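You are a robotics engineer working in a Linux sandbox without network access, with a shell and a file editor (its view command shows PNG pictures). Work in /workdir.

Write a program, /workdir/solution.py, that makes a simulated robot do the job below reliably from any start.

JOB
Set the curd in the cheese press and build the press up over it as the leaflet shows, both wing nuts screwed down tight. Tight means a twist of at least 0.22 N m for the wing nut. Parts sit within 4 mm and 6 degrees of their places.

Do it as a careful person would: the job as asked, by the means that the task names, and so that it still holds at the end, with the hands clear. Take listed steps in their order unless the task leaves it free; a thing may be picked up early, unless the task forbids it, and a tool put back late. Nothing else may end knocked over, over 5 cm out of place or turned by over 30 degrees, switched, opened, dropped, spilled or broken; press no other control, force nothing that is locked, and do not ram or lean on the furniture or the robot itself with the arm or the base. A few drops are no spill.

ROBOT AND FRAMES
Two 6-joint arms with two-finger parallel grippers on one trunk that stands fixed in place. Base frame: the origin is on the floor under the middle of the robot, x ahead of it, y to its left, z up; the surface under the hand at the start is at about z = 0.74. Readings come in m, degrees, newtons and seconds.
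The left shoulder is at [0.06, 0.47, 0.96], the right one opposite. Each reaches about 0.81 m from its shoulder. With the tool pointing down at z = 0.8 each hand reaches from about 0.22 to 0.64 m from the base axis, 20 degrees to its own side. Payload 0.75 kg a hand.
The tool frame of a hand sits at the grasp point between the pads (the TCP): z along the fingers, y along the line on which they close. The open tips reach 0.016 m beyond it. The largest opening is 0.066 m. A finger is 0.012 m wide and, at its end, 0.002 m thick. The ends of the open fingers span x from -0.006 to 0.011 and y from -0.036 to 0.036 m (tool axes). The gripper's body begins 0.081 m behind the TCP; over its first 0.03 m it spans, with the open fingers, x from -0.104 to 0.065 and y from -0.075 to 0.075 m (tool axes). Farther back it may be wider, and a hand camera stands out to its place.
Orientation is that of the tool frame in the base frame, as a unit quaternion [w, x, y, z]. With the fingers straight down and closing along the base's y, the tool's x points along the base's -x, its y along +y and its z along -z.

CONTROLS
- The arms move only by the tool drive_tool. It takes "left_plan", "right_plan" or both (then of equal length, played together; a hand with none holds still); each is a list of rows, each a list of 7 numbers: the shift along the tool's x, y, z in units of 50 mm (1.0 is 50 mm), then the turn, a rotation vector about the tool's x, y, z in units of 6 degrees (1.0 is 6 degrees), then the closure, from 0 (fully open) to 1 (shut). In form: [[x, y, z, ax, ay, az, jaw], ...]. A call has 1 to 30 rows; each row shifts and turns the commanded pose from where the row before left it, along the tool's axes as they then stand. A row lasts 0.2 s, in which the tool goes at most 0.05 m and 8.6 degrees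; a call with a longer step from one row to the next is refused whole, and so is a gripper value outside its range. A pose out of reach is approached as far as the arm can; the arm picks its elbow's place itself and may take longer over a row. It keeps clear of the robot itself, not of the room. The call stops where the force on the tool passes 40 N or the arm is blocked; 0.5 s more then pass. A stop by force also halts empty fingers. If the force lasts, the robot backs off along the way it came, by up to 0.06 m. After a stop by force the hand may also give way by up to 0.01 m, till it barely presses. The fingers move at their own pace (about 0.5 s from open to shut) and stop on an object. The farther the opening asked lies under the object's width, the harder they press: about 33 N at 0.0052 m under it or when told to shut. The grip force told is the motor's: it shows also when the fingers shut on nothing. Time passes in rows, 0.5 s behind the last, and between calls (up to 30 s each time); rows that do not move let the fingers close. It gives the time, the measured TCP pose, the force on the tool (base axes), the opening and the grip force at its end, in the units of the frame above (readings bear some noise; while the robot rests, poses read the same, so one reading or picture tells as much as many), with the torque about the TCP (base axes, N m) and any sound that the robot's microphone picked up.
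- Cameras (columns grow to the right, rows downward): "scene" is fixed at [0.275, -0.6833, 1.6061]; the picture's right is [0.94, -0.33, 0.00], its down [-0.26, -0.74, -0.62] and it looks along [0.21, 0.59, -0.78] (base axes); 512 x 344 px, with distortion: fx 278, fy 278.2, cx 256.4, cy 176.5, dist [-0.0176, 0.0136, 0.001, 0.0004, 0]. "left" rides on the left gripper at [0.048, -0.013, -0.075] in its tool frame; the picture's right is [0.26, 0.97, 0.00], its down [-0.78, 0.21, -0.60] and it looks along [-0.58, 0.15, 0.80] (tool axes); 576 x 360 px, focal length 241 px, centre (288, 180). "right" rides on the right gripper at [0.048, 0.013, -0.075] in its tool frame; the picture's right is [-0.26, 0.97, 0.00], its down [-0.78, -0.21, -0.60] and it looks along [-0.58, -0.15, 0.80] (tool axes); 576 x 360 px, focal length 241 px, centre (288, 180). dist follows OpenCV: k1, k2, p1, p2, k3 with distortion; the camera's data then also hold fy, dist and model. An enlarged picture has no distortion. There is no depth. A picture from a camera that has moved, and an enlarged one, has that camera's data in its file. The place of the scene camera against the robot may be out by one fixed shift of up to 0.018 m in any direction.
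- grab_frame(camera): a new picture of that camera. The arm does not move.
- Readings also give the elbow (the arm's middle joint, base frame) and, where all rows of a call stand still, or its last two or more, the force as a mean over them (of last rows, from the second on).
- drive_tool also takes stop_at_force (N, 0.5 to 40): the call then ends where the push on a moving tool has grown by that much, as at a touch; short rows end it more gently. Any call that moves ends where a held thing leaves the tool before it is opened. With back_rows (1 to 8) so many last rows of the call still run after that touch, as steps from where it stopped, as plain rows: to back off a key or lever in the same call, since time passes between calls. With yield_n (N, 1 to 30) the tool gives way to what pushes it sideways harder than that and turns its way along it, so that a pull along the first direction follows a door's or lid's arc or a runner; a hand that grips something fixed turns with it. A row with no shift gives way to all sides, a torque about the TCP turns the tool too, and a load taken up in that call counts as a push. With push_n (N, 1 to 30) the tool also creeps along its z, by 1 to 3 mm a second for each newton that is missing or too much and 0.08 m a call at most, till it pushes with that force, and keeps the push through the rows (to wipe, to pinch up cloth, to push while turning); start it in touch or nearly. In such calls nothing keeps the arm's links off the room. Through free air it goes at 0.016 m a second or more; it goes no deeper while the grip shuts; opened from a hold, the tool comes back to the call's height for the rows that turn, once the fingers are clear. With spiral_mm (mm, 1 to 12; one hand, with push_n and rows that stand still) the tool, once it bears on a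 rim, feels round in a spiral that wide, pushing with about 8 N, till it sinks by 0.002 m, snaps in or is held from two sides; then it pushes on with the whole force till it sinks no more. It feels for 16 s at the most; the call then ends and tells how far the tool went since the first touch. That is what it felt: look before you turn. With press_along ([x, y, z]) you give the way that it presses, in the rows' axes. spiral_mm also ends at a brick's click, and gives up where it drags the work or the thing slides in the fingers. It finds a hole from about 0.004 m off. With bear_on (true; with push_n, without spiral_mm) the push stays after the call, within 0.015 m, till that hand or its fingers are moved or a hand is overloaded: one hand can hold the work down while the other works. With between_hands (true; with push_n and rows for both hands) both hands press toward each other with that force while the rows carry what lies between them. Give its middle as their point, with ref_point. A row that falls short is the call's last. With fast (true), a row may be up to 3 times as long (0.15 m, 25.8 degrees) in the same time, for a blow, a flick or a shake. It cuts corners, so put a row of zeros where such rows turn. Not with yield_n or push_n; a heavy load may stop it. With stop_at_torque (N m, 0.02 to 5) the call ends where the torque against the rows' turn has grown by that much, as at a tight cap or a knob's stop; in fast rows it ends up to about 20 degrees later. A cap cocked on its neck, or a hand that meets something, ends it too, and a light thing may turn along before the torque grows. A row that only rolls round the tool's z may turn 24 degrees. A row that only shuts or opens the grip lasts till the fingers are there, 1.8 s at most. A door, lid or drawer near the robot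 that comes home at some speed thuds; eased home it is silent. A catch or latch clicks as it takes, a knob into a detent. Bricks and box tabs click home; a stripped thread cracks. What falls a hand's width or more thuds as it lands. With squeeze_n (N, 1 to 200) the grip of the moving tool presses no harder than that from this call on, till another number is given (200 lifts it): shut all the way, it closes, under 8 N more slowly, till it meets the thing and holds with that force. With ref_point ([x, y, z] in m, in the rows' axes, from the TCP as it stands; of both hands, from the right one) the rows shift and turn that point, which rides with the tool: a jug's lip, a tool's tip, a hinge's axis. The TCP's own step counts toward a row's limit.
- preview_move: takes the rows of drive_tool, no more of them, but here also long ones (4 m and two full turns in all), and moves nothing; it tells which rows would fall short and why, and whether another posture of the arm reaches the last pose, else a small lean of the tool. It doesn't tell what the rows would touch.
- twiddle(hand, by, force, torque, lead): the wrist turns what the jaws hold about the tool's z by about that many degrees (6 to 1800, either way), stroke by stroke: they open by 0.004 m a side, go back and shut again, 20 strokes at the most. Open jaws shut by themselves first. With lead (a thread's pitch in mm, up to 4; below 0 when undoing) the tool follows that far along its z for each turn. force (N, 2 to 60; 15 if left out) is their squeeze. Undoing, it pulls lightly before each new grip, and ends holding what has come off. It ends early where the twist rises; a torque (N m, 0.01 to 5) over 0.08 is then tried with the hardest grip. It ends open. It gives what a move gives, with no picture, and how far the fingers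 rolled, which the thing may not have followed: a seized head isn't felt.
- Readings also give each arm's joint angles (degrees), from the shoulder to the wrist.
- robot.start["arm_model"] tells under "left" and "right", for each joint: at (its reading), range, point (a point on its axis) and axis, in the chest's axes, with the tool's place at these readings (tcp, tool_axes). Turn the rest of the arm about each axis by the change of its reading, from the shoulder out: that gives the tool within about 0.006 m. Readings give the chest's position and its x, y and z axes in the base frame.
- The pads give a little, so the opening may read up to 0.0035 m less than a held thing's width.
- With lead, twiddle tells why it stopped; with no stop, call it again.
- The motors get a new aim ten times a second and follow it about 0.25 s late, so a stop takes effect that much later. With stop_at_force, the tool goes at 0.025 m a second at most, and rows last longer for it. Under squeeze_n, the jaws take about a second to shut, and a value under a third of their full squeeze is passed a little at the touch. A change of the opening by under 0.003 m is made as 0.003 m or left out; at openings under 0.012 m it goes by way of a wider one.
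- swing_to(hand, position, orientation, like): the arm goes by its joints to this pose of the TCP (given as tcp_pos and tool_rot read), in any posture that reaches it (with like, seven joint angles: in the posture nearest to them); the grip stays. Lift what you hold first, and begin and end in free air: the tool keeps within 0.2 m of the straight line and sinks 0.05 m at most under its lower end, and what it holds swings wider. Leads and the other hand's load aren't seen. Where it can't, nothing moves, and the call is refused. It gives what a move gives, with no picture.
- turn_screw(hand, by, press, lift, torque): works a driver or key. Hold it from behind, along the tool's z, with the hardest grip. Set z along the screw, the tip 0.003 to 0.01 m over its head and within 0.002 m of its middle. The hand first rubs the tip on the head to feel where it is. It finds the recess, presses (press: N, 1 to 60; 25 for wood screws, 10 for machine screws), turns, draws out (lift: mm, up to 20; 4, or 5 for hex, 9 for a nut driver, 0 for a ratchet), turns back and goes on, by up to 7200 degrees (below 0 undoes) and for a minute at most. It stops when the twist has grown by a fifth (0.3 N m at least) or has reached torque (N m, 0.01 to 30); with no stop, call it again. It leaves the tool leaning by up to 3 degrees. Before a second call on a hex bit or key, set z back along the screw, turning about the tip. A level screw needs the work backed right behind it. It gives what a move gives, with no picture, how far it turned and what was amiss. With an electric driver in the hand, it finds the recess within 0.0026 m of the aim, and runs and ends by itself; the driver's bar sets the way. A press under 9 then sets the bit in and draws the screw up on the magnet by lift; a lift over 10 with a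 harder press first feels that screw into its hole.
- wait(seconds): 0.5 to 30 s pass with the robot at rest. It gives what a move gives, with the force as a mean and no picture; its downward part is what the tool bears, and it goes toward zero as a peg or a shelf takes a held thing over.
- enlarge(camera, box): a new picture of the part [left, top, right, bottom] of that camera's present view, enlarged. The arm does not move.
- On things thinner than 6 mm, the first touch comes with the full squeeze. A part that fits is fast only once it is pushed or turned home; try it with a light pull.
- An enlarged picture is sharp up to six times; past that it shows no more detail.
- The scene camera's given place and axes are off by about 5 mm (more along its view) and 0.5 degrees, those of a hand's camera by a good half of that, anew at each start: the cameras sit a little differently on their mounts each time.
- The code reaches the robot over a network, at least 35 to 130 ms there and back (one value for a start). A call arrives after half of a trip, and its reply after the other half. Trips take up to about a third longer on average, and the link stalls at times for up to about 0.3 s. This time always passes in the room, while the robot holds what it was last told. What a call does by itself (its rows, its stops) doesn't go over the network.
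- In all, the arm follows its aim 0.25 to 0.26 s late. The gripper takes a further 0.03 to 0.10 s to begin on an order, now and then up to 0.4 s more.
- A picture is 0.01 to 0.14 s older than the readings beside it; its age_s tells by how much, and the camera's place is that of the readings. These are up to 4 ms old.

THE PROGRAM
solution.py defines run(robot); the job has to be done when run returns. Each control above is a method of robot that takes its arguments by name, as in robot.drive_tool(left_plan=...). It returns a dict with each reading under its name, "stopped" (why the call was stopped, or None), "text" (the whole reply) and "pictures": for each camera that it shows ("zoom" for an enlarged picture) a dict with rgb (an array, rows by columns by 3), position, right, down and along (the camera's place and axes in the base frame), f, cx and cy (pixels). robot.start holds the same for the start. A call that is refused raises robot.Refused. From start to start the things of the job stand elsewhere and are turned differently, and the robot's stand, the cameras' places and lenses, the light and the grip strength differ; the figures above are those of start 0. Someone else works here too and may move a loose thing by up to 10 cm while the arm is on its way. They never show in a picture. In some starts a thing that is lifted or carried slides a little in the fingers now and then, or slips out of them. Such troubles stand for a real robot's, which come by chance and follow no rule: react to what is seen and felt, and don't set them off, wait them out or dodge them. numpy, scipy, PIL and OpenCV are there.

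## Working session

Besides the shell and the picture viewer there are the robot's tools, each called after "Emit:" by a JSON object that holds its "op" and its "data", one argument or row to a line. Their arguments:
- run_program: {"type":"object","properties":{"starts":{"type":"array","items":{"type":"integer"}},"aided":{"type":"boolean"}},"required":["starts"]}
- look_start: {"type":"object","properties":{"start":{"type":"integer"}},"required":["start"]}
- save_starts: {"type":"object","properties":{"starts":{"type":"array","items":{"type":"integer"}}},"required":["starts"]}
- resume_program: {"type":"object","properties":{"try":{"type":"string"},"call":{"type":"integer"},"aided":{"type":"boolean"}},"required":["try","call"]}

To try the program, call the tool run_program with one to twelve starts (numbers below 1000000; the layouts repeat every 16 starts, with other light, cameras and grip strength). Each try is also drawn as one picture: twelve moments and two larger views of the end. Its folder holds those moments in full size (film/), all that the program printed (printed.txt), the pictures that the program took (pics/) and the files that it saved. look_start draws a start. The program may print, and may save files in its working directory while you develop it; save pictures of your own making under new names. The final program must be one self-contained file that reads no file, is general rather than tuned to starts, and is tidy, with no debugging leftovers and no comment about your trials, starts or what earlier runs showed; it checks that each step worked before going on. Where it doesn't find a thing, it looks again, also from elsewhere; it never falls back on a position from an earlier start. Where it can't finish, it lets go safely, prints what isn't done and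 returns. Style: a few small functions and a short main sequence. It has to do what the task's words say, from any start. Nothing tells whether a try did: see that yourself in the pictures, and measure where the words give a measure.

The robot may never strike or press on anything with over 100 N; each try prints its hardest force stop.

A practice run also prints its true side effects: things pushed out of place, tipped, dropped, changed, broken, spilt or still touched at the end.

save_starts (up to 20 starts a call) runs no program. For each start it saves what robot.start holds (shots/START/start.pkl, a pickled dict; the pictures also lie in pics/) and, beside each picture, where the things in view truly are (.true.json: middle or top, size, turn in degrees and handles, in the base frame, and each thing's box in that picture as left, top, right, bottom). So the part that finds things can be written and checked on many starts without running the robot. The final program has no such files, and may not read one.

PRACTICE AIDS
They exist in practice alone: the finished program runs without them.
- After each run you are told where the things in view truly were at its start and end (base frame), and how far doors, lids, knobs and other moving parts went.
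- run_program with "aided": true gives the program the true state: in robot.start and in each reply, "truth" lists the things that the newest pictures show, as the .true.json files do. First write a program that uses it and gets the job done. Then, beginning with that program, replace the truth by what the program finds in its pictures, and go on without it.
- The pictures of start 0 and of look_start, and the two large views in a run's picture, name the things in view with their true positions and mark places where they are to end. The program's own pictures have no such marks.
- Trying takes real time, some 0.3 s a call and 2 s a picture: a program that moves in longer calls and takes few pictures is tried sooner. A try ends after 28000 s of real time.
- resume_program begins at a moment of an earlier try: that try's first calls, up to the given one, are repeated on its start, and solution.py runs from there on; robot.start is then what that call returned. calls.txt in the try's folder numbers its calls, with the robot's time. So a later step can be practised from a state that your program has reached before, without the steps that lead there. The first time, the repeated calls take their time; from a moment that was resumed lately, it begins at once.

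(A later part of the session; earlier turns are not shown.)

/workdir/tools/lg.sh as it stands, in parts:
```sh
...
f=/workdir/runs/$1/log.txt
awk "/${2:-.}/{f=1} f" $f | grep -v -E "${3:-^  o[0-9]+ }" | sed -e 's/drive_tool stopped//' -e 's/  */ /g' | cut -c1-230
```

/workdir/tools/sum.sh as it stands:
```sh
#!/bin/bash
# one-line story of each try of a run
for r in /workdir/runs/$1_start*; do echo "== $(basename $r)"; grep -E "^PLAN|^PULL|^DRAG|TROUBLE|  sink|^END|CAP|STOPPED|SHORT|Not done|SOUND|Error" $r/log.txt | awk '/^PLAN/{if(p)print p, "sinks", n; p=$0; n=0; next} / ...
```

Emit:
{"op": "run_program", "data": {
  "starts": [60,62,47,61,23,44],
  "aided": true
}}

```text
start 60: the program ran to its end; ended at 2458 s after 1178 calls; force stops 0; side effects: none; picture: runs/044_start60/film.png
truly, at the start (base frame, m): press base middle [0.548, 0.032, 0.857], turned 7.0 degrees; whey dish middle [0.28, 0.254, 0.752], turned -88.0 degrees; curd hoop middle [0.501, 0.22, 0.777], turned 18.0 degrees; round follower middle [0.416, 0.411, 0.756], turned -43.0 degrees; pusher block middle [0.23, 0.009, 0.762], turned -117.0 degrees; cross bar middle [0.396, -0.117, 0.749], turned -3.0 degrees; coil spring middle [0.466, -0.455, 0.76], turned 24.0 degrees; cross bar middle [0.317, -0.351, 0.749], turned 79.0 degrees; brass washer middle [0.49, -0.305, 0.757], turned -90.0 degrees; brass washer middle [0.49, -0.36, 0.757], turned -90.0 degrees; wing nut middle [0.327, 0.045, 0.748], turned 160.0 degrees; wing nut middle [0.407, -0.425, 0.748], turned 110.0 degrees; press parts board middle [0.465, -0.285, 0.751], turned -90.0 degrees; leaflet middle [0.711, -0.334, 0.873], turned -88.0 degrees
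truly, at the end (base frame, m): press base middle [0.378, 0.175, 0.857], turned -30.0 degrees; whey dish middle [0.38, 0.174, 0.778], turned 92.0 degrees; curd hoop middle [0.38, 0.173, 0.807], turned -132.0 degrees; round follower middle [0.379, 0.172, 0.833], turned 46.0 degrees; pusher block middle [0.379, 0.172, 0.854], turned 14.0 degrees; cross bar middle [0.378, 0.175, 0.885], turned 151.0 degrees; coil spring middle [0.295, 0.222, 0.915], turned 67.0 degrees; coil spring middle [0.461, 0.128, 0.914], turned 18.0 degrees; cross bar middle [0.379, 0.175, 0.943], turned 150.0 degrees; brass washer middle [0.461, 0.129, 0.953], turned -152.0 degrees; brass washer middle [0.296, 0.222, 0.954], turned -23.0 degrees; wing nut middle [0.296, 0.222, 0.966], turned 121.0 degrees; wing nut middle [0.461, 0.128, 0.965], turned -81.0 degrees

start 62: the program ran to its end; ended at 2599 s after 1316 calls; force stops 0; side effects: none; picture: runs/044_start62/film.png
truly, at the start (base frame, m): press base middle [0.461, 0.036, 0.857], turned -18.0 degrees; whey dish middle [0.301, 0.331, 0.752], turned -85.0 degrees; curd hoop middle [0.528, 0.253, 0.777], turned -78.0 degrees; round follower middle [0.555, 0.509, 0.756], turned -15.0 degrees; pusher block middle [0.27, 0.514, 0.762], turned -178.0 degrees; cross bar middle [0.268, -0.269, 0.749], turned 77.0 degrees; coil spring middle [0.263, 0.105, 0.76], turned 65.0 degrees; coil spring middle [0.262, -0.014, 0.76], turned 138.0 degrees; cross bar middle [0.36, -0.24, 0.749], turned -90.0 degrees; brass washer middle [0.49, -0.255, 0.757], turned -90.0 degrees; brass washer middle [0.49, -0.31, 0.757], turned -90.0 degrees; wing nut middle [0.408, -0.242, 0.748], turned 49.0 degrees; wing nut middle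 [0.549, -0.157, 0.748], turned 179.0 degrees; press parts board middle [0.465, -0.235, 0.751], turned -90.0 degrees; leaflet middle [0.743, -0.216, 0.873], turned -91.0 degrees
truly, at the end (base frame, m): press base middle [0.373, 0.18, 0.857], turned -47.0 degrees; whey dish middle [0.374, 0.178, 0.778], turned 78.0 degrees; curd hoop middle [0.374, 0.178, 0.807], turned -111.0 degrees; round follower middle [0.374, 0.179, 0.833], turned -17.0 degrees; pusher block middle [0.374, 0.18, 0.854], turned 163.0 degrees; cross bar middle [0.373, 0.179, 0.943], turned -47.0 degrees; coil spring middle [0.308, 0.249, 0.914], turned 65.0 degrees; coil spring middle [0.438, 0.109, 0.914], turned 151.0 degrees; cross bar middle [0.374, 0.179, 0.885], turned 133.0 degrees; brass washer middle [0.308, 0.249, 0.954], turned -114.0 degrees; brass washer middle [0.436, 0.11, 0.954], turned -160.0 degrees; wing nut middle [0.308, 0.249, 0.966], turned 99.0 degrees; wing nut middle [0.437, 0.11, 0.966], turned 73.0 degrees

start 47: the program ran to its end; ended at 2518 s after 1342 calls; force stops 0; side effects: none; picture: runs/044_start47/film.png
truly, at the start (base frame, m): press base middle [0.473, -0.001, 0.857], turned -94.0 degrees; whey dish middle [0.372, 0.24, 0.752], turned -81.0 degrees; curd hoop middle [0.688, 0.126, 0.777], turned -81.0 degrees; round follower middle [0.638, 0.302, 0.756], turned 177.0 degrees; pusher block middle [0.536, 0.501, 0.762], turned 128.0 degrees; cross bar middle [0.298, -0.19, 0.749], turned 81.0 degrees; coil spring middle [0.305, -0.008, 0.76], turned -39.0 degrees; coil spring middle [0.6, -0.041, 0.76], turned -48.0 degrees; cross bar middle [0.399, -0.312, 0.749], turned -83.0 degrees; brass washer middle [0.545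, -0.308, 0.757], turned -81.0 degrees; brass washer middle [0.554, -0.363, 0.757], turned -81.0 degrees; wing nut middle [0.549, -0.414, 0.748], turned -59.0 degrees; wing nut middle [0.476, -0.315, 0.756], turned -105.0 degrees; press parts board middle [0.517, -0.292, 0.751], turned -81.0 degrees; leaflet middle [0.757, -0.24, 0.873], turned -84.0 degrees
truly, at the end (base frame, m): press base middle [0.473, -0.001, 0.857], turned -94.0 degrees; whey dish middle [0.473, -0.003, 0.778], turned -165.0 degrees; curd hoop middle [0.473, -0.002, 0.807], turned -68.0 degrees; round follower middle [0.473, -0.001, 0.834], turned 119.0 degrees; pusher block middle [0.473, -0.001, 0.854], turned 68.0 degrees; cross bar middle [0.472, -0.001, 0.886], turned -94.0 degrees; coil spring middle [0.48, 0.094, 0.915], turned 20.0 degrees; coil spring middle [0.466, -0.095, 0.915], turned 0.0 degrees; cross bar middle [0.398, -0.308, 0.757], turned -101.0 degrees; brass washer middle [0.545, -0.308, 0.757], turned -81.0 degrees; brass washer middle [0.554, -0.363, 0.757], turned -81.0 degrees; wing nut middle [0.549, -0.414, 0.748], turned -59.0 degrees; wing nut middle [0.476, -0.315, 0.756], turned -105.0 degrees

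start 61: the program ran to its end; ended at 2515 s after 1159 calls; force stops 0; side effects: none; picture: runs/044_start61/film.png
truly, at the start (base frame, m): press base middle [0.382, -0.022, 0.857], turned 92.0 degrees; whey dish middle [0.314, 0.249, 0.752], turned -97.0 degrees; curd hoop middle [0.643, 0.228, 0.777], turned 32.0 degrees; round follower middle [0.645, 0.44, 0.756], turned -75.0 degrees; pusher block middle [0.329, 0.476, 0.762], turned -19.0 degrees; cross bar middle [0.329, -0.331, 0.749], turned -79.0 degrees; coil spring middle [0.511, 0.032, 0.76], turned 87.0 degrees; coil spring middle [0.445, -0.331, 0.757], turned -43.0 degrees; cross bar middle [0.409, -0.3, 0.749], turned -92.0 degrees; brass washer middle [0.54, -0.305, 0.757], turned -90.0 degrees; brass washer middle [0.54, -0.36, 0.757], turned -90.0 degrees; wing nut middle [0.573, 0.04, 0.748], turned -146.0 degrees; wing nut middle [0.485, -0.402, 0.751], turned 120.0 degrees; press parts board middle [0.515, -0.285, 0.751], turned -90.0 degrees; leaflet middle [0.724, -0.365, 0.873], turned -104.0 degrees
truly, at the end (base frame, m): press base middle [0.382, -0.022, 0.857], turned 92.0 degrees; whey dish middle [0.383, -0.021, 0.778], turned -137.0 degrees; curd hoop middle [0.383, -0.021, 0.807], turned 33.0 degrees; round follower middle [0.384, -0.022, 0.833], turned -138.0 degrees; pusher block middle [0.384, -0.023, 0.854], turned -20.0 degrees; cross bar middle [0.382, -0.022, 0.943], turned 92.0 degrees; coil spring middle [0.378, 0.072, 0.915], turned 25.0 degrees; cross bar middle [0.382, -0.022, 0.885], turned 92.0 degrees; brass washer middle [0.378, 0.073, 0.954], turned -7.0 degrees; brass washer middle [0.386, -0.117, 0.953], turned -41.0 degrees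; wing nut middle [0.378, 0.073, 0.966], turned 32.0 degrees; wing nut middle [0.385, -0.117, 0.965], turned 65.0 degrees

start 23: the program ran to its end; ended at 2485 s after 1146 calls; force stops 0; side effects: none; picture: runs/044_start23/film.png
truly, at the start (base frame, m): press base middle [0.465, 0.05, 0.857], turned -90.0 degrees; whey dish middle [0.344, 0.277, 0.752], turned 96.0 degrees; curd hoop middle [0.652, 0.078, 0.777], turned -15.0 degrees; round follower middle [0.446, 0.463, 0.756], turned 115.0 degrees; pusher block middle [0.301, 0.424, 0.762], turned -61.0 degrees; cross bar middle [0.306, -0.166, 0.749], turned 89.0 degrees; coil spring middle [0.496, -0.373, 0.76], turned -56.0 degrees; coil spring middle [0.607, -0.068, 0.76], turned 17.0 degrees; cross bar middle [0.383, -0.278, 0.749], turned -102.0 degrees; brass washer middle [0.553, -0.244, 0.757], turned -86.0 degrees; brass washer middle [0.557, -0.299, 0.757], turned -86.0 degrees; wing nut middle [0.524, -0.104, 0.748], turned 179.0 degrees; wing nut middle [0.589, -0.373, 0.748], turned -23.0 degrees; press parts board middle [0.527, -0.226, 0.751], turned -86.0 degrees
truly, at the end (base frame, m): press base middle [0.465, 0.05, 0.857], turned -90.0 degrees; whey dish middle [0.465, 0.049, 0.778], turned 62.0 degrees; curd hoop middle [0.465, 0.049, 0.807], turned 19.0 degrees; round follower middle [0.465, 0.049, 0.833], turned 71.0 degrees; pusher block middle [0.465, 0.05, 0.854], turned -167.0 degrees; cross bar middle [0.466, 0.05, 0.885], turned 90.0 degrees; coil spring middle [0.466, 0.145, 0.914], turned 108.0 degrees; cross bar middle [0.465, 0.049, 0.943], turned 89.0 degrees; brass washer middle [0.466, 0.145, 0.954], turned -23.0 degrees; brass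 washer middle [0.464, -0.045, 0.953], turned -25.0 degrees; wing nut middle [0.465, 0.145, 0.966], turned 79.0 degrees; wing nut middle [0.465, -0.045, 0.965], turned 45.0 degrees

start 44: the program ran to its end; ended at 2481 s after 1169 calls; force stops 0; side effects: none; picture: runs/044_start44/film.png
truly, at the start (base frame, m): press base middle [0.548, 0.032, 0.857], turned 7.0 degrees; whey dish middle [0.28, 0.254, 0.752], turned -88.0 degrees; curd hoop middle [0.501, 0.22, 0.777], turned 18.0 degrees; round follower middle [0.416, 0.411, 0.756], turned -43.0 degrees; pusher block middle [0.23, 0.009, 0.762], turned -117.0 degrees; cross bar middle [0.396, -0.117, 0.749], turned -3.0 degrees; coil spring middle [0.466, -0.455, 0.76], turned 24.0 degrees; coil spring middle [0.559, -0.178, 0.76], turned 98.0 degrees; cross bar middle [0.317, -0.351, 0.749], turned 79.0 degrees; brass washer middle [0.49, -0.305, 0.757], turned -90.0 degrees; brass washer middle [0.49, -0.36, 0.757], turned -90.0 degrees; wing nut middle [0.327, 0.045, 0.748], turned 160.0 degrees; wing nut middle [0.407, -0.425, 0.748], turned 110.0 degrees; press parts board middle [0.465, -0.285, 0.751], turned -90.0 degrees; leaflet middle [0.711, -0.334, 0.873], turned -88.0 degrees
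truly, at the end (base frame, m): press base middle [0.359, 0.177, 0.857], turned -25.0 degrees; whey dish middle [0.36, 0.176, 0.778], turned 93.0 degrees; curd hoop middle [0.359, 0.176, 0.807], turned -128.0 degrees; round follower middle [0.358, 0.177, 0.833], turned 49.0 degrees; pusher block middle [0.357, 0.177, 0.854], turned 68.0 degrees; cross bar middle [0.359, 0.176, 0.885], turned 155.0 degrees; coil spring middle [0.273, 0.217, 0.913], turned -154.0 degrees; coil spring middle [0.444, 0.136, 0.914], turned 178.0 degrees; cross bar middle [0.359, 0.176, 0.943], turned 155.0 degrees; brass washer middle [0.445, 0.136, 0.954], turned -147.0 degrees; brass washer middle [0.273, 0.216, 0.953], turned -131.0 degrees; wing nut middle [0.273, 0.217, 0.965], turned 122.0 degrees; wing nut middle [0.445, 0.136, 0.966], turned 139.0 degrees
```

```bash
cd /workdir; tools/sum.sh 044
```

```text
== 044_start23
dish l0 1;hoop l40 1;follower l10 4;block l10 3;bar l20 12;spring r40 via 0;spring l10 8;spring r20 0; STOP@476 the held thing lef;!the spring slipped out of the fingers @476;spring r30 11;bar r40 7;washer r0 via 0;washer l0 2;washer r20 2;nut r140 via 0;nut r60 0;!the nut was missed by the fingers @722;nut r80 2;nut r40 0;!the nut is not where it was @782;nut r80 3; STOP@1098 the torque grew by; STOP@1118 the torque grew by; STOP@1120 the held thing lef; STOP@1138 the torque grew by; STOP@1140 the held thing lef;END [1146] t 2643;

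== 044_start44
dish l20 2;hoop l20 1;follower l30 5;PULL;PULL;PULL;PULL;block l0 0; STOP@394 the held thing lef;!the block slipped out of the fingers @394;block r50 6;bar r0 via 0;bar l0 15;spring r50 10;spring r50 11;bar r0 via 0;bar l0 6;washer r50 2;washer r50 2;nut r50 2;nut l90 1; STOP@1114 the held thing lef; STOP@1121 the torque grew by; STOP@1126 the held thing lef; STOP@1143 the torque grew by; STOP@1145 the held thing lef; STOP@1161 the torque grew by; STOP@1163 the held thing lef;END [1169] t 2665;

== 044_start47
dish l0 1;hoop l40 2;follower l20 0; STOP@257 the held thing lef; SOUND@257;!the follower slipped out of the fingers @257;follower l20 5;block l20 3;bar r30 10;!the bar does not sit in its place @405;bar r20 0;spring l20 21;spring r50 31;bar r40 0; STOP@658 the held thing lef;!the bar slipped out of the fingers @658;!a bar is not to be found @778;!a bar is not to be found @873;!a bar is not to be found @976;!a bar is not to be found @1072;!a bar is not to be found @1153;!a bar is not to be found @1254;!a bar is not to be found @1339;Not done from fitting a bar on: a bar is not to be found.;END [1342] t 2265;

== 044_start60
dish l20 2;hoop l20 1;follower l30 4;PULL;PULL;PULL;PULL;block l0 2;bar r0 via 0;bar l10 10;spring r10 via 0;spring r20 via 0;spring l10 10;spring l0 8;bar r0 via 0;bar l10 6;washer r50 6;washer r0 via 0;washer l0 3;nut r60 2;nut l80 2; STOP@1117 the torque grew by; STOP@1136 the held thing lef; STOP@1144 the held thing lef; STOP@1151 the torque grew by; STOP@1153 the held thing lef; STOP@1171 the torque grew by; STOP@1173 the held thing lef;END [1178] t 2628;

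== 044_start61
dish l0 2;hoop l20 0;!the hoop is not where it was @214;hoop l0 5;follower l10 4;block l10 3;bar r20 16;!the bar does not sit in its place @429;bar r10 1;spring l20 9;spring r50 0;!the spring was missed by the fingers @522;spring r70 8;bar r20 7;washer r30 2;washer r0 2;nut l40 2;nut r60 0;!the nut is not where it was @780;nut r70 2; STOP@1052 the held thing lef; STOP@1076 the held thing lef; STOP@1083 the torque grew by; STOP@1085 the held thing lef; STOP@1102 the torque grew by; STOP@1110 the held thing lef; STOP@1116 the torque grew by; STOP@1130 the torque grew by; STOP@1131 the held thing lef; STOP@1151 the torque grew by; STOP@1153 the held thing lef;END [1159] t 2706;

== 044_start62
dish l0 0; STOP@180 the held thing lef;!the dish slipped out of the fingers @180;dish l0 2;hoop l10 2;PULL;PULL;PULL;follower l0 4;block l0 2;bar r0 via 0;bar l20 10;spring l10 14;spring l10 35;bar r30 via 0;bar l0 9;washer r0 via 0;washer l0 0; STOP@768 the held thing lef;!the washer slipped out of the fingers @768;washer l10 3;washer r50 2;!the right arm cannot go straight there @838;washer r0 via 0;washer l0 2;nut r70 2;nut r90 11; STOP@1271 the torque grew by; STOP@1289 the torque grew by; STOP@1307 the torque grew by; STOP@1311 the held thing lef;END [1316] t 2817;
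```

```bash
cd /workdir; grep -v -E "^  o[0-9]+ " runs/044_start47/log.txt | awk '/PLAN bar/{n++} n>=2' | sed -e 's/  */ /g' -e 's/drive_tool stopped//' | cut -c1-200 | head -70
```

```text
PLAN bar [472. -5. 142.] tilt 4 yaw -94 right lean 20 [57. 0. 19.] final call 413
 sighted bar foot 138.9 [ -0.5 0.6 138.7] tilt 0.1 o109
 TRUTH [0.473, -0.001] -94.0 follower[0, 0, 78]/0 block[0, 0, 92]/0 bar[0, -1, 137]/0 t 979
PLAN spring [306. -9. -3.] tilt 0 yaw -0 left lean 20 [ 7. 0. 35.] final call 431
 mouth [ 0.1 -0.33 0.07] q [ -37. 43. 41. -14. 82. -137.]
 sink 229.2 [0.61 0.15 0.07 0.06 0.3 ] F [13.3 -8.8 3.3] m 0.56 o116 call 456
 sink 223.9 [ 0.15 -0.6 0.07 0.19 -0.05] F [ 5. -4.3 -0.2] m 0.58 o117 call 458
 sink 220.5 [ 0.12 -0.64 -0.01 0.5 0.09] F [11.6 -7.5 3.7] m 0.58 o118 call 460
 sink 214.0 [ 0.12 -0.32 -0.15 0.28 0.2 ] F [13.5 -9.7 2.8] m 0.57 o119 call 462
 sink 207.0 [ 0.03 -0.44 -0.32 -0.01 0.14] F [12.1 -8.4 2.5] m 0.57 o120 call 464
 sink 203.2 [ 0.04 -0.33 -0.25 -0.03 0.15] F [0.5 0.1 4.1] m 0.57 o121 call 466
 sink 202.5 [ 0.26 -0.44 -0.25 -0.27 0.35] F [ 3.5 -1.8 12.4] m 0.61 o122 call 468
 sink 202.5 [ 0.29 -0.67 -0.2 0.13 0.22] F [ 2.9 -0.6 12.6] m 0.60 o123 call 471
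 sink 202.5 [ 0.37 -0.24 -0.14 -0.06 -0.06] F [ 3.2 -0.1 12.3] m 0.61 o124 call 474
 sink 202.7 [ 0.05 -0.5 -0.01 -0.14 -0.19] F [-3.2 5.6 9.1] m 0.60 o125 call 477
 sink 202.7 [-0.19 -0.55 -0.14 0.03 -0.39] F [ 5.1 -2.2 8.3] m 0.64 o126 call 480
 sink 202.9 [ 0.36 -0.55 -0.14 0.39 -0.85] F [-2.5 3.4 10.3] m 0.62 o127 call 483
 sink 202.8 [ 0.19 -0.58 -0.01 0.08 -0.05] F [ 7.2 -3.7 5.3] m 0.57 o128 call 486
 sink 202.8 [ 0.37 -0.64 -0.27 0.32 0.15] F [ 2.9 -1. 12.5] m 0.62 o129 call 489
 sink 202.8 [ 0.37 -0.51 0.07 0.02 -0.51] F [ 4. -1.8 11.7] m 0.64 o130 call 492
 sink 202.9 [ 0.56 -0.13 0.67 0.11 -1.13] F [ 4.3 -1.6 11.1] m 0.63 o131 call 495
 sink 198.2 [-0.98 0.56 -0.08 -0.06 0.4 ] F [ 2.8 -0.3 3.1] m 0.65 o132 call 498
 sink 187.9 [-0.03 -0.61 -0. -0.17 -0.04] F [ 0.9 -1.3 4.3] m 0.61 o133 call 500
 sink 175.2 [-0.17 -0.52 -0.19 -0.27 -0.82] F [ 2.3 -2.6 3.7] m 0.61 o134 call 502
 sink 164.9 [ 0.54 -0.04 0.37 -0.15 -0.62] F [ 1.1 -1.1 3.9] m 0.64 o135 call 504
 sink 155.7 [ 0.21 -0.54 -0.39 -0.41 0. ] F [ 1.8 -1.5 4.1] m 0.55 o136 call 506
 sighted spring foot 154.0 [ 96.1 -0.1 153.8] tilt 1.3 o140
 TRUTH [0.473, -0.001] -94.0 block[0, 0, 92]/0 bar[0, -1, 137]/0 spring[-95, 0, 155]/0 t 1083
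PLAN spring [601. -45. -3.] tilt 0 yaw -0 right lean 50 [ 9. 0. 31.] final call 516
 mouth [-0.78 -0.23 0.26] q [24. 49. 44. 52. 90. 87.]
 sink 227.6 [ 0.98 0.94 0.18 -0.27 -0.15] F [6.4 1.9 5.2] m 0.48 o147 call 540
 sink 227.2 [ 1.51 2.53 1.21 -0.08 -0.14] F [-6.3 -3.3 4.4] m 0.49 o148 call 542
 sink 227.1 [ 0.96 -0.28 0.88 -0.2 -0.07] F [6.5 1.5 9.3] m 0.50 o149 call 545
 sink 227.1 [ 0.3 0.41 0.82 0.06 -0.38] F [ 8.3 2.2 10.8] m 0.50 o150 call 550
 sink 227.0 [-0.79 -0.26 0.65 0.1 0.53] F [3.9 1.5 8.1] m 0.50 o151 call 553
 sink 226.9 [-1.43 -0.6 0.94 0.08 -0.14] F [ 8.2 2.6 10.2] m 0.49 o152 call 559
 sink 226.8 [-0.98 0.17 0.95 -0.26 0.02] F [8.1 1.2 9.7] m 0.49 o153 call 563
 sink 227.2 [ 1.47 0.07 0.35 -0.53 -0.13] F [ 0.6 -1. 5.8] m 0.50 o154 call 567
 sink 227.1 [ 0.87 -0.53 0.5 -0.24 -0.23] F [ 3.2 -0.1 7. ] m 0.50 o155 call 570
 sink 227.1 [-0.32 -0.55 0.72 -0.21 0.22] F [4.2 0.6 8.2] m 0.50 o156 call 573
 sink 227.4 [ 0.66 2.61 1.18 0.14 -1.45] F [8.4 3.1 8.7] m 0.51 o157 call 576
 sink 227.3 [ 2.56 0.96 0.76 0.16 -0.12] F [2.5 1.1 6.8] m 0.50 o158 call 579
 sink 227.1 [ 0.4 0.45 0.68 -0.11 -0.67] F [10.2 2.2 9.1] m 0.52 o159 call 582
 sink 227.1 [ 1.35 -0.66 1.14 0.24 -0.51] F [7.7 1.4 9.3] m 0.52 o160 call 586
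 sink 227.1 [-4.29 1.46 0.79 -0.2 0.05] F [7.8 1.6 8.2] m 0.51 o161 call 592
 sink 226.9 [ 0.93 -1.07 1.17 0.24 0.92] F [ 9.2 2.3 10.6] m 0.48 o162 call 596
 sink 227.0 [ 2.51 2.36 0.67 -0.01 -0.11] F [-9.5 -4.1 6.4] m 0.50 o163 call 600
 sink 227.0 [0.17 0.26 0.8 0.3 1.61] F [ 7.3 1.9 10. ] m 0.50 o164 call 604
 sink 227.2 [ 3.41 -0.23 1.21 0.06 0.25] F [ 8.5 2.9 10.6] m 0.50 o165 call 608
 sink 227.0 [1.16 1.72 0.68 0.04 1.74] F [7.6 1.8 8.5] m 0.53 o166 call 611
 sink 227.2 [ 3.18 0.83 0.98 -0.2 0.26] F [6.3 1.3 8.7] m 0.52 o167 call 614
 sink 220.4 [-3.09 1.09 -0.11 -0.26 -0.12] F [ 1.8 -0.7 2.2] m 0.50 o168 call 617
 sink 215.0 [-2.98 1.32 -0.04 -0.4 0.06] F [ 2.3 -0.1 3. ] m 0.52 o169 call 619
 sink 209.6 [-3.21 1.43 -0.14 -0.04 -0.09] F [-0.3 0.9 2.9] m 0.52 o170 call 621
 sink 205.9 [-2.81 1.66 0.01 -0.37 0.14] F [2.3 2.6 3.5] m 0.51 o171 call 623
 sink 201.8 [-2.67 1.54 -0.05 -0.39 0.01] F [2.6 0.1 4.2] m 0.53 o172 call 625
 sink 197.5 [-3.05 1.64 -0.03 -0.3 -0.05] F [2.7 1.7 3.8] m 0.51 o173 call 627
 sink 187.2 [-2.96 1.67 -0.29 -0.51 -0.17] F [3.6 0.7 4.1] m 0.51 o174 call 629
 sink 176.6 [-2.99 2.13 0.17 -0.19 0.05] F [2.6 2.1 2.5] m 0.49 o175 call 631
 sink 166.3 [-3.07 2.02 0.18 -0.19 -0.32] F [3.1 2.3 4.3] m 0.51 o176 call 633
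 sink 156.8 [-2.89 2.3 0.31 -0.11 -0.09] F [2.6 2. 4.5] m 0.50 o177 call 635
 sighted spring foot 155.4 [-95.7 -0.1 155.4] tilt 0.3 o181
 TRUTH [0.473, -0.001] -94.0 bar[0, -1, 137]/0 spring[-95, 0, 155]/0 spring[94, 0, 155]/0 t 1244
PLAN bar [ 397. -315. -0.] tilt 0 yaw 97 right lean 40 [ 9. 0. 16.] final call 645
 STOPPED call 658 stopped in row 5 (right hand): the held thing left the tool; the commanded pose of 30 [0.392, -0.303, 0.9121] [42.2, 22.3, 0.0, 96.7, -29.8, 86.5, -44.4]
TROUBLE the bar slipped out of the fingers call 658 in ['travel', 'drive', 'send', 'lost']
 close base [473. -3. 118.] -> ['base 1.92 [474. -4. 1.] tilt 1 yaw 86'] call 665
 examined base True [474. -4. 0.] tilt 0 yaw 86 moved [ 1. -2. 0.] call 665
 close board [ 516. -296. 11.] -> ['board 2.21 [ 516. -296. 0.] tilt 0 yaw -81'] call 669
 examined board True [ 516. -296. 0.] tilt 0 yaw -81 moved [-0. -0. 0.] call 669
```

```bash
cd /workdir; ls; wc -l src/*.py; ls runs | tail -20
```

```text
pics
runs
shots
solution.py
src
src_old24
src_old26
src_old31
src_old34
src_old35
src_old42
src_old43
start0
tools
   178 src/a_geom.py
   168 src/b_view.py
   133 src/c_parts.py
   133 src/c_scan.py
    38 src/d_kin.py
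   130 src/e_arm.py
    50 src/f_cal.py
   188 src/g_plan.py
   212 src/h_move.py
   202 src/h_survey.py
   232 src/i_fit.py
   101 src/j_nuts.py
   116 src/k_pull.py
    96 src/z_main.py
  1977 total
039_start57
040_start57
041_start57
042_start38
042_start42
042_start43
042_start46
042_start49
043_start47
043_start53
043_start60
043_start61
043_start62
043_start73
044_start23
044_start44
044_start47
044_start60
044_start61
044_start62
```

```bash
cd /workdir; ls runs/044_start47 | head -50; ls runs/044_start47/film; ls runs/044_start47/pics | tail -30; tail -30 runs/044_start47/printed.txt
```

```text
calls.txt
ck0169_step0.pkl
ck0188_mouth0.pkl
ck0202_step1.pkl
ck0224_mouth1.pkl
ck0245_step2.pkl
ck0294_mouth2.pkl
ck0320_step3.pkl
ck0339_mouth3.pkl
ck0357_step4.pkl
ck0375_mouth4.pkl
ck0431_step5.pkl
ck0451_mouth5.pkl
ck0516_step6.pkl
ck0535_mouth6.pkl
ck0645_step7.pkl
film
film.png
log.txt
looks.pkl
o0001_board.jpg
o0002_board.jpg
o0003_dish.jpg
o0004_dish.jpg
o0005_hoop.jpg
o0006_hoop.jpg
o0007_follower.jpg
o0008_follower.jpg
o0009_bar.jpg
o0010_bar.jpg
o0011_block.jpg
o0012_block.jpg
o0013_washer.jpg
o0014_washer.jpg
o0015_spring.jpg
o0016_spring.jpg
o0017_spring.jpg
o0018_spring.jpg
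o0019_nut.jpg
o0020_nut.jpg
o0021_nut.jpg
o0022_nut.jpg
o0023_nut.jpg
o0024_nut.jpg
o0025_dish.jpg
o0026_dish.jpg
o0027_dish.jpg
o0028_base.jpg
o0029_base.jpg
o0030_dish.jpg
00_0s.png
01_48s.png
02_152s.png
03_271s.png
04_441s.png
05_789s.png
06_914s.png
07_1187s.png
08_1420s.png
09_1751s.png
10_2411s.png
11_2518s.png
967_zoom.json
967_zoom.png
969_zoom.json
969_zoom.png
971_zoom.json
971_zoom.png
974_zoom.json
974_zoom.png
976_zoom.json
976_zoom.png
980_zoom.json
980_zoom.png
982_zoom.json
982_zoom.png
984_zoom.json
984_zoom.png
986_zoom.json
986_zoom.png
988_zoom.json
988_zoom.png
990_zoom.json
990_zoom.png
993_zoom.json
993_zoom.png
995_zoom.json
995_zoom.png
997_zoom.json
997_zoom.png
999_zoom.json
999_zoom.png
```

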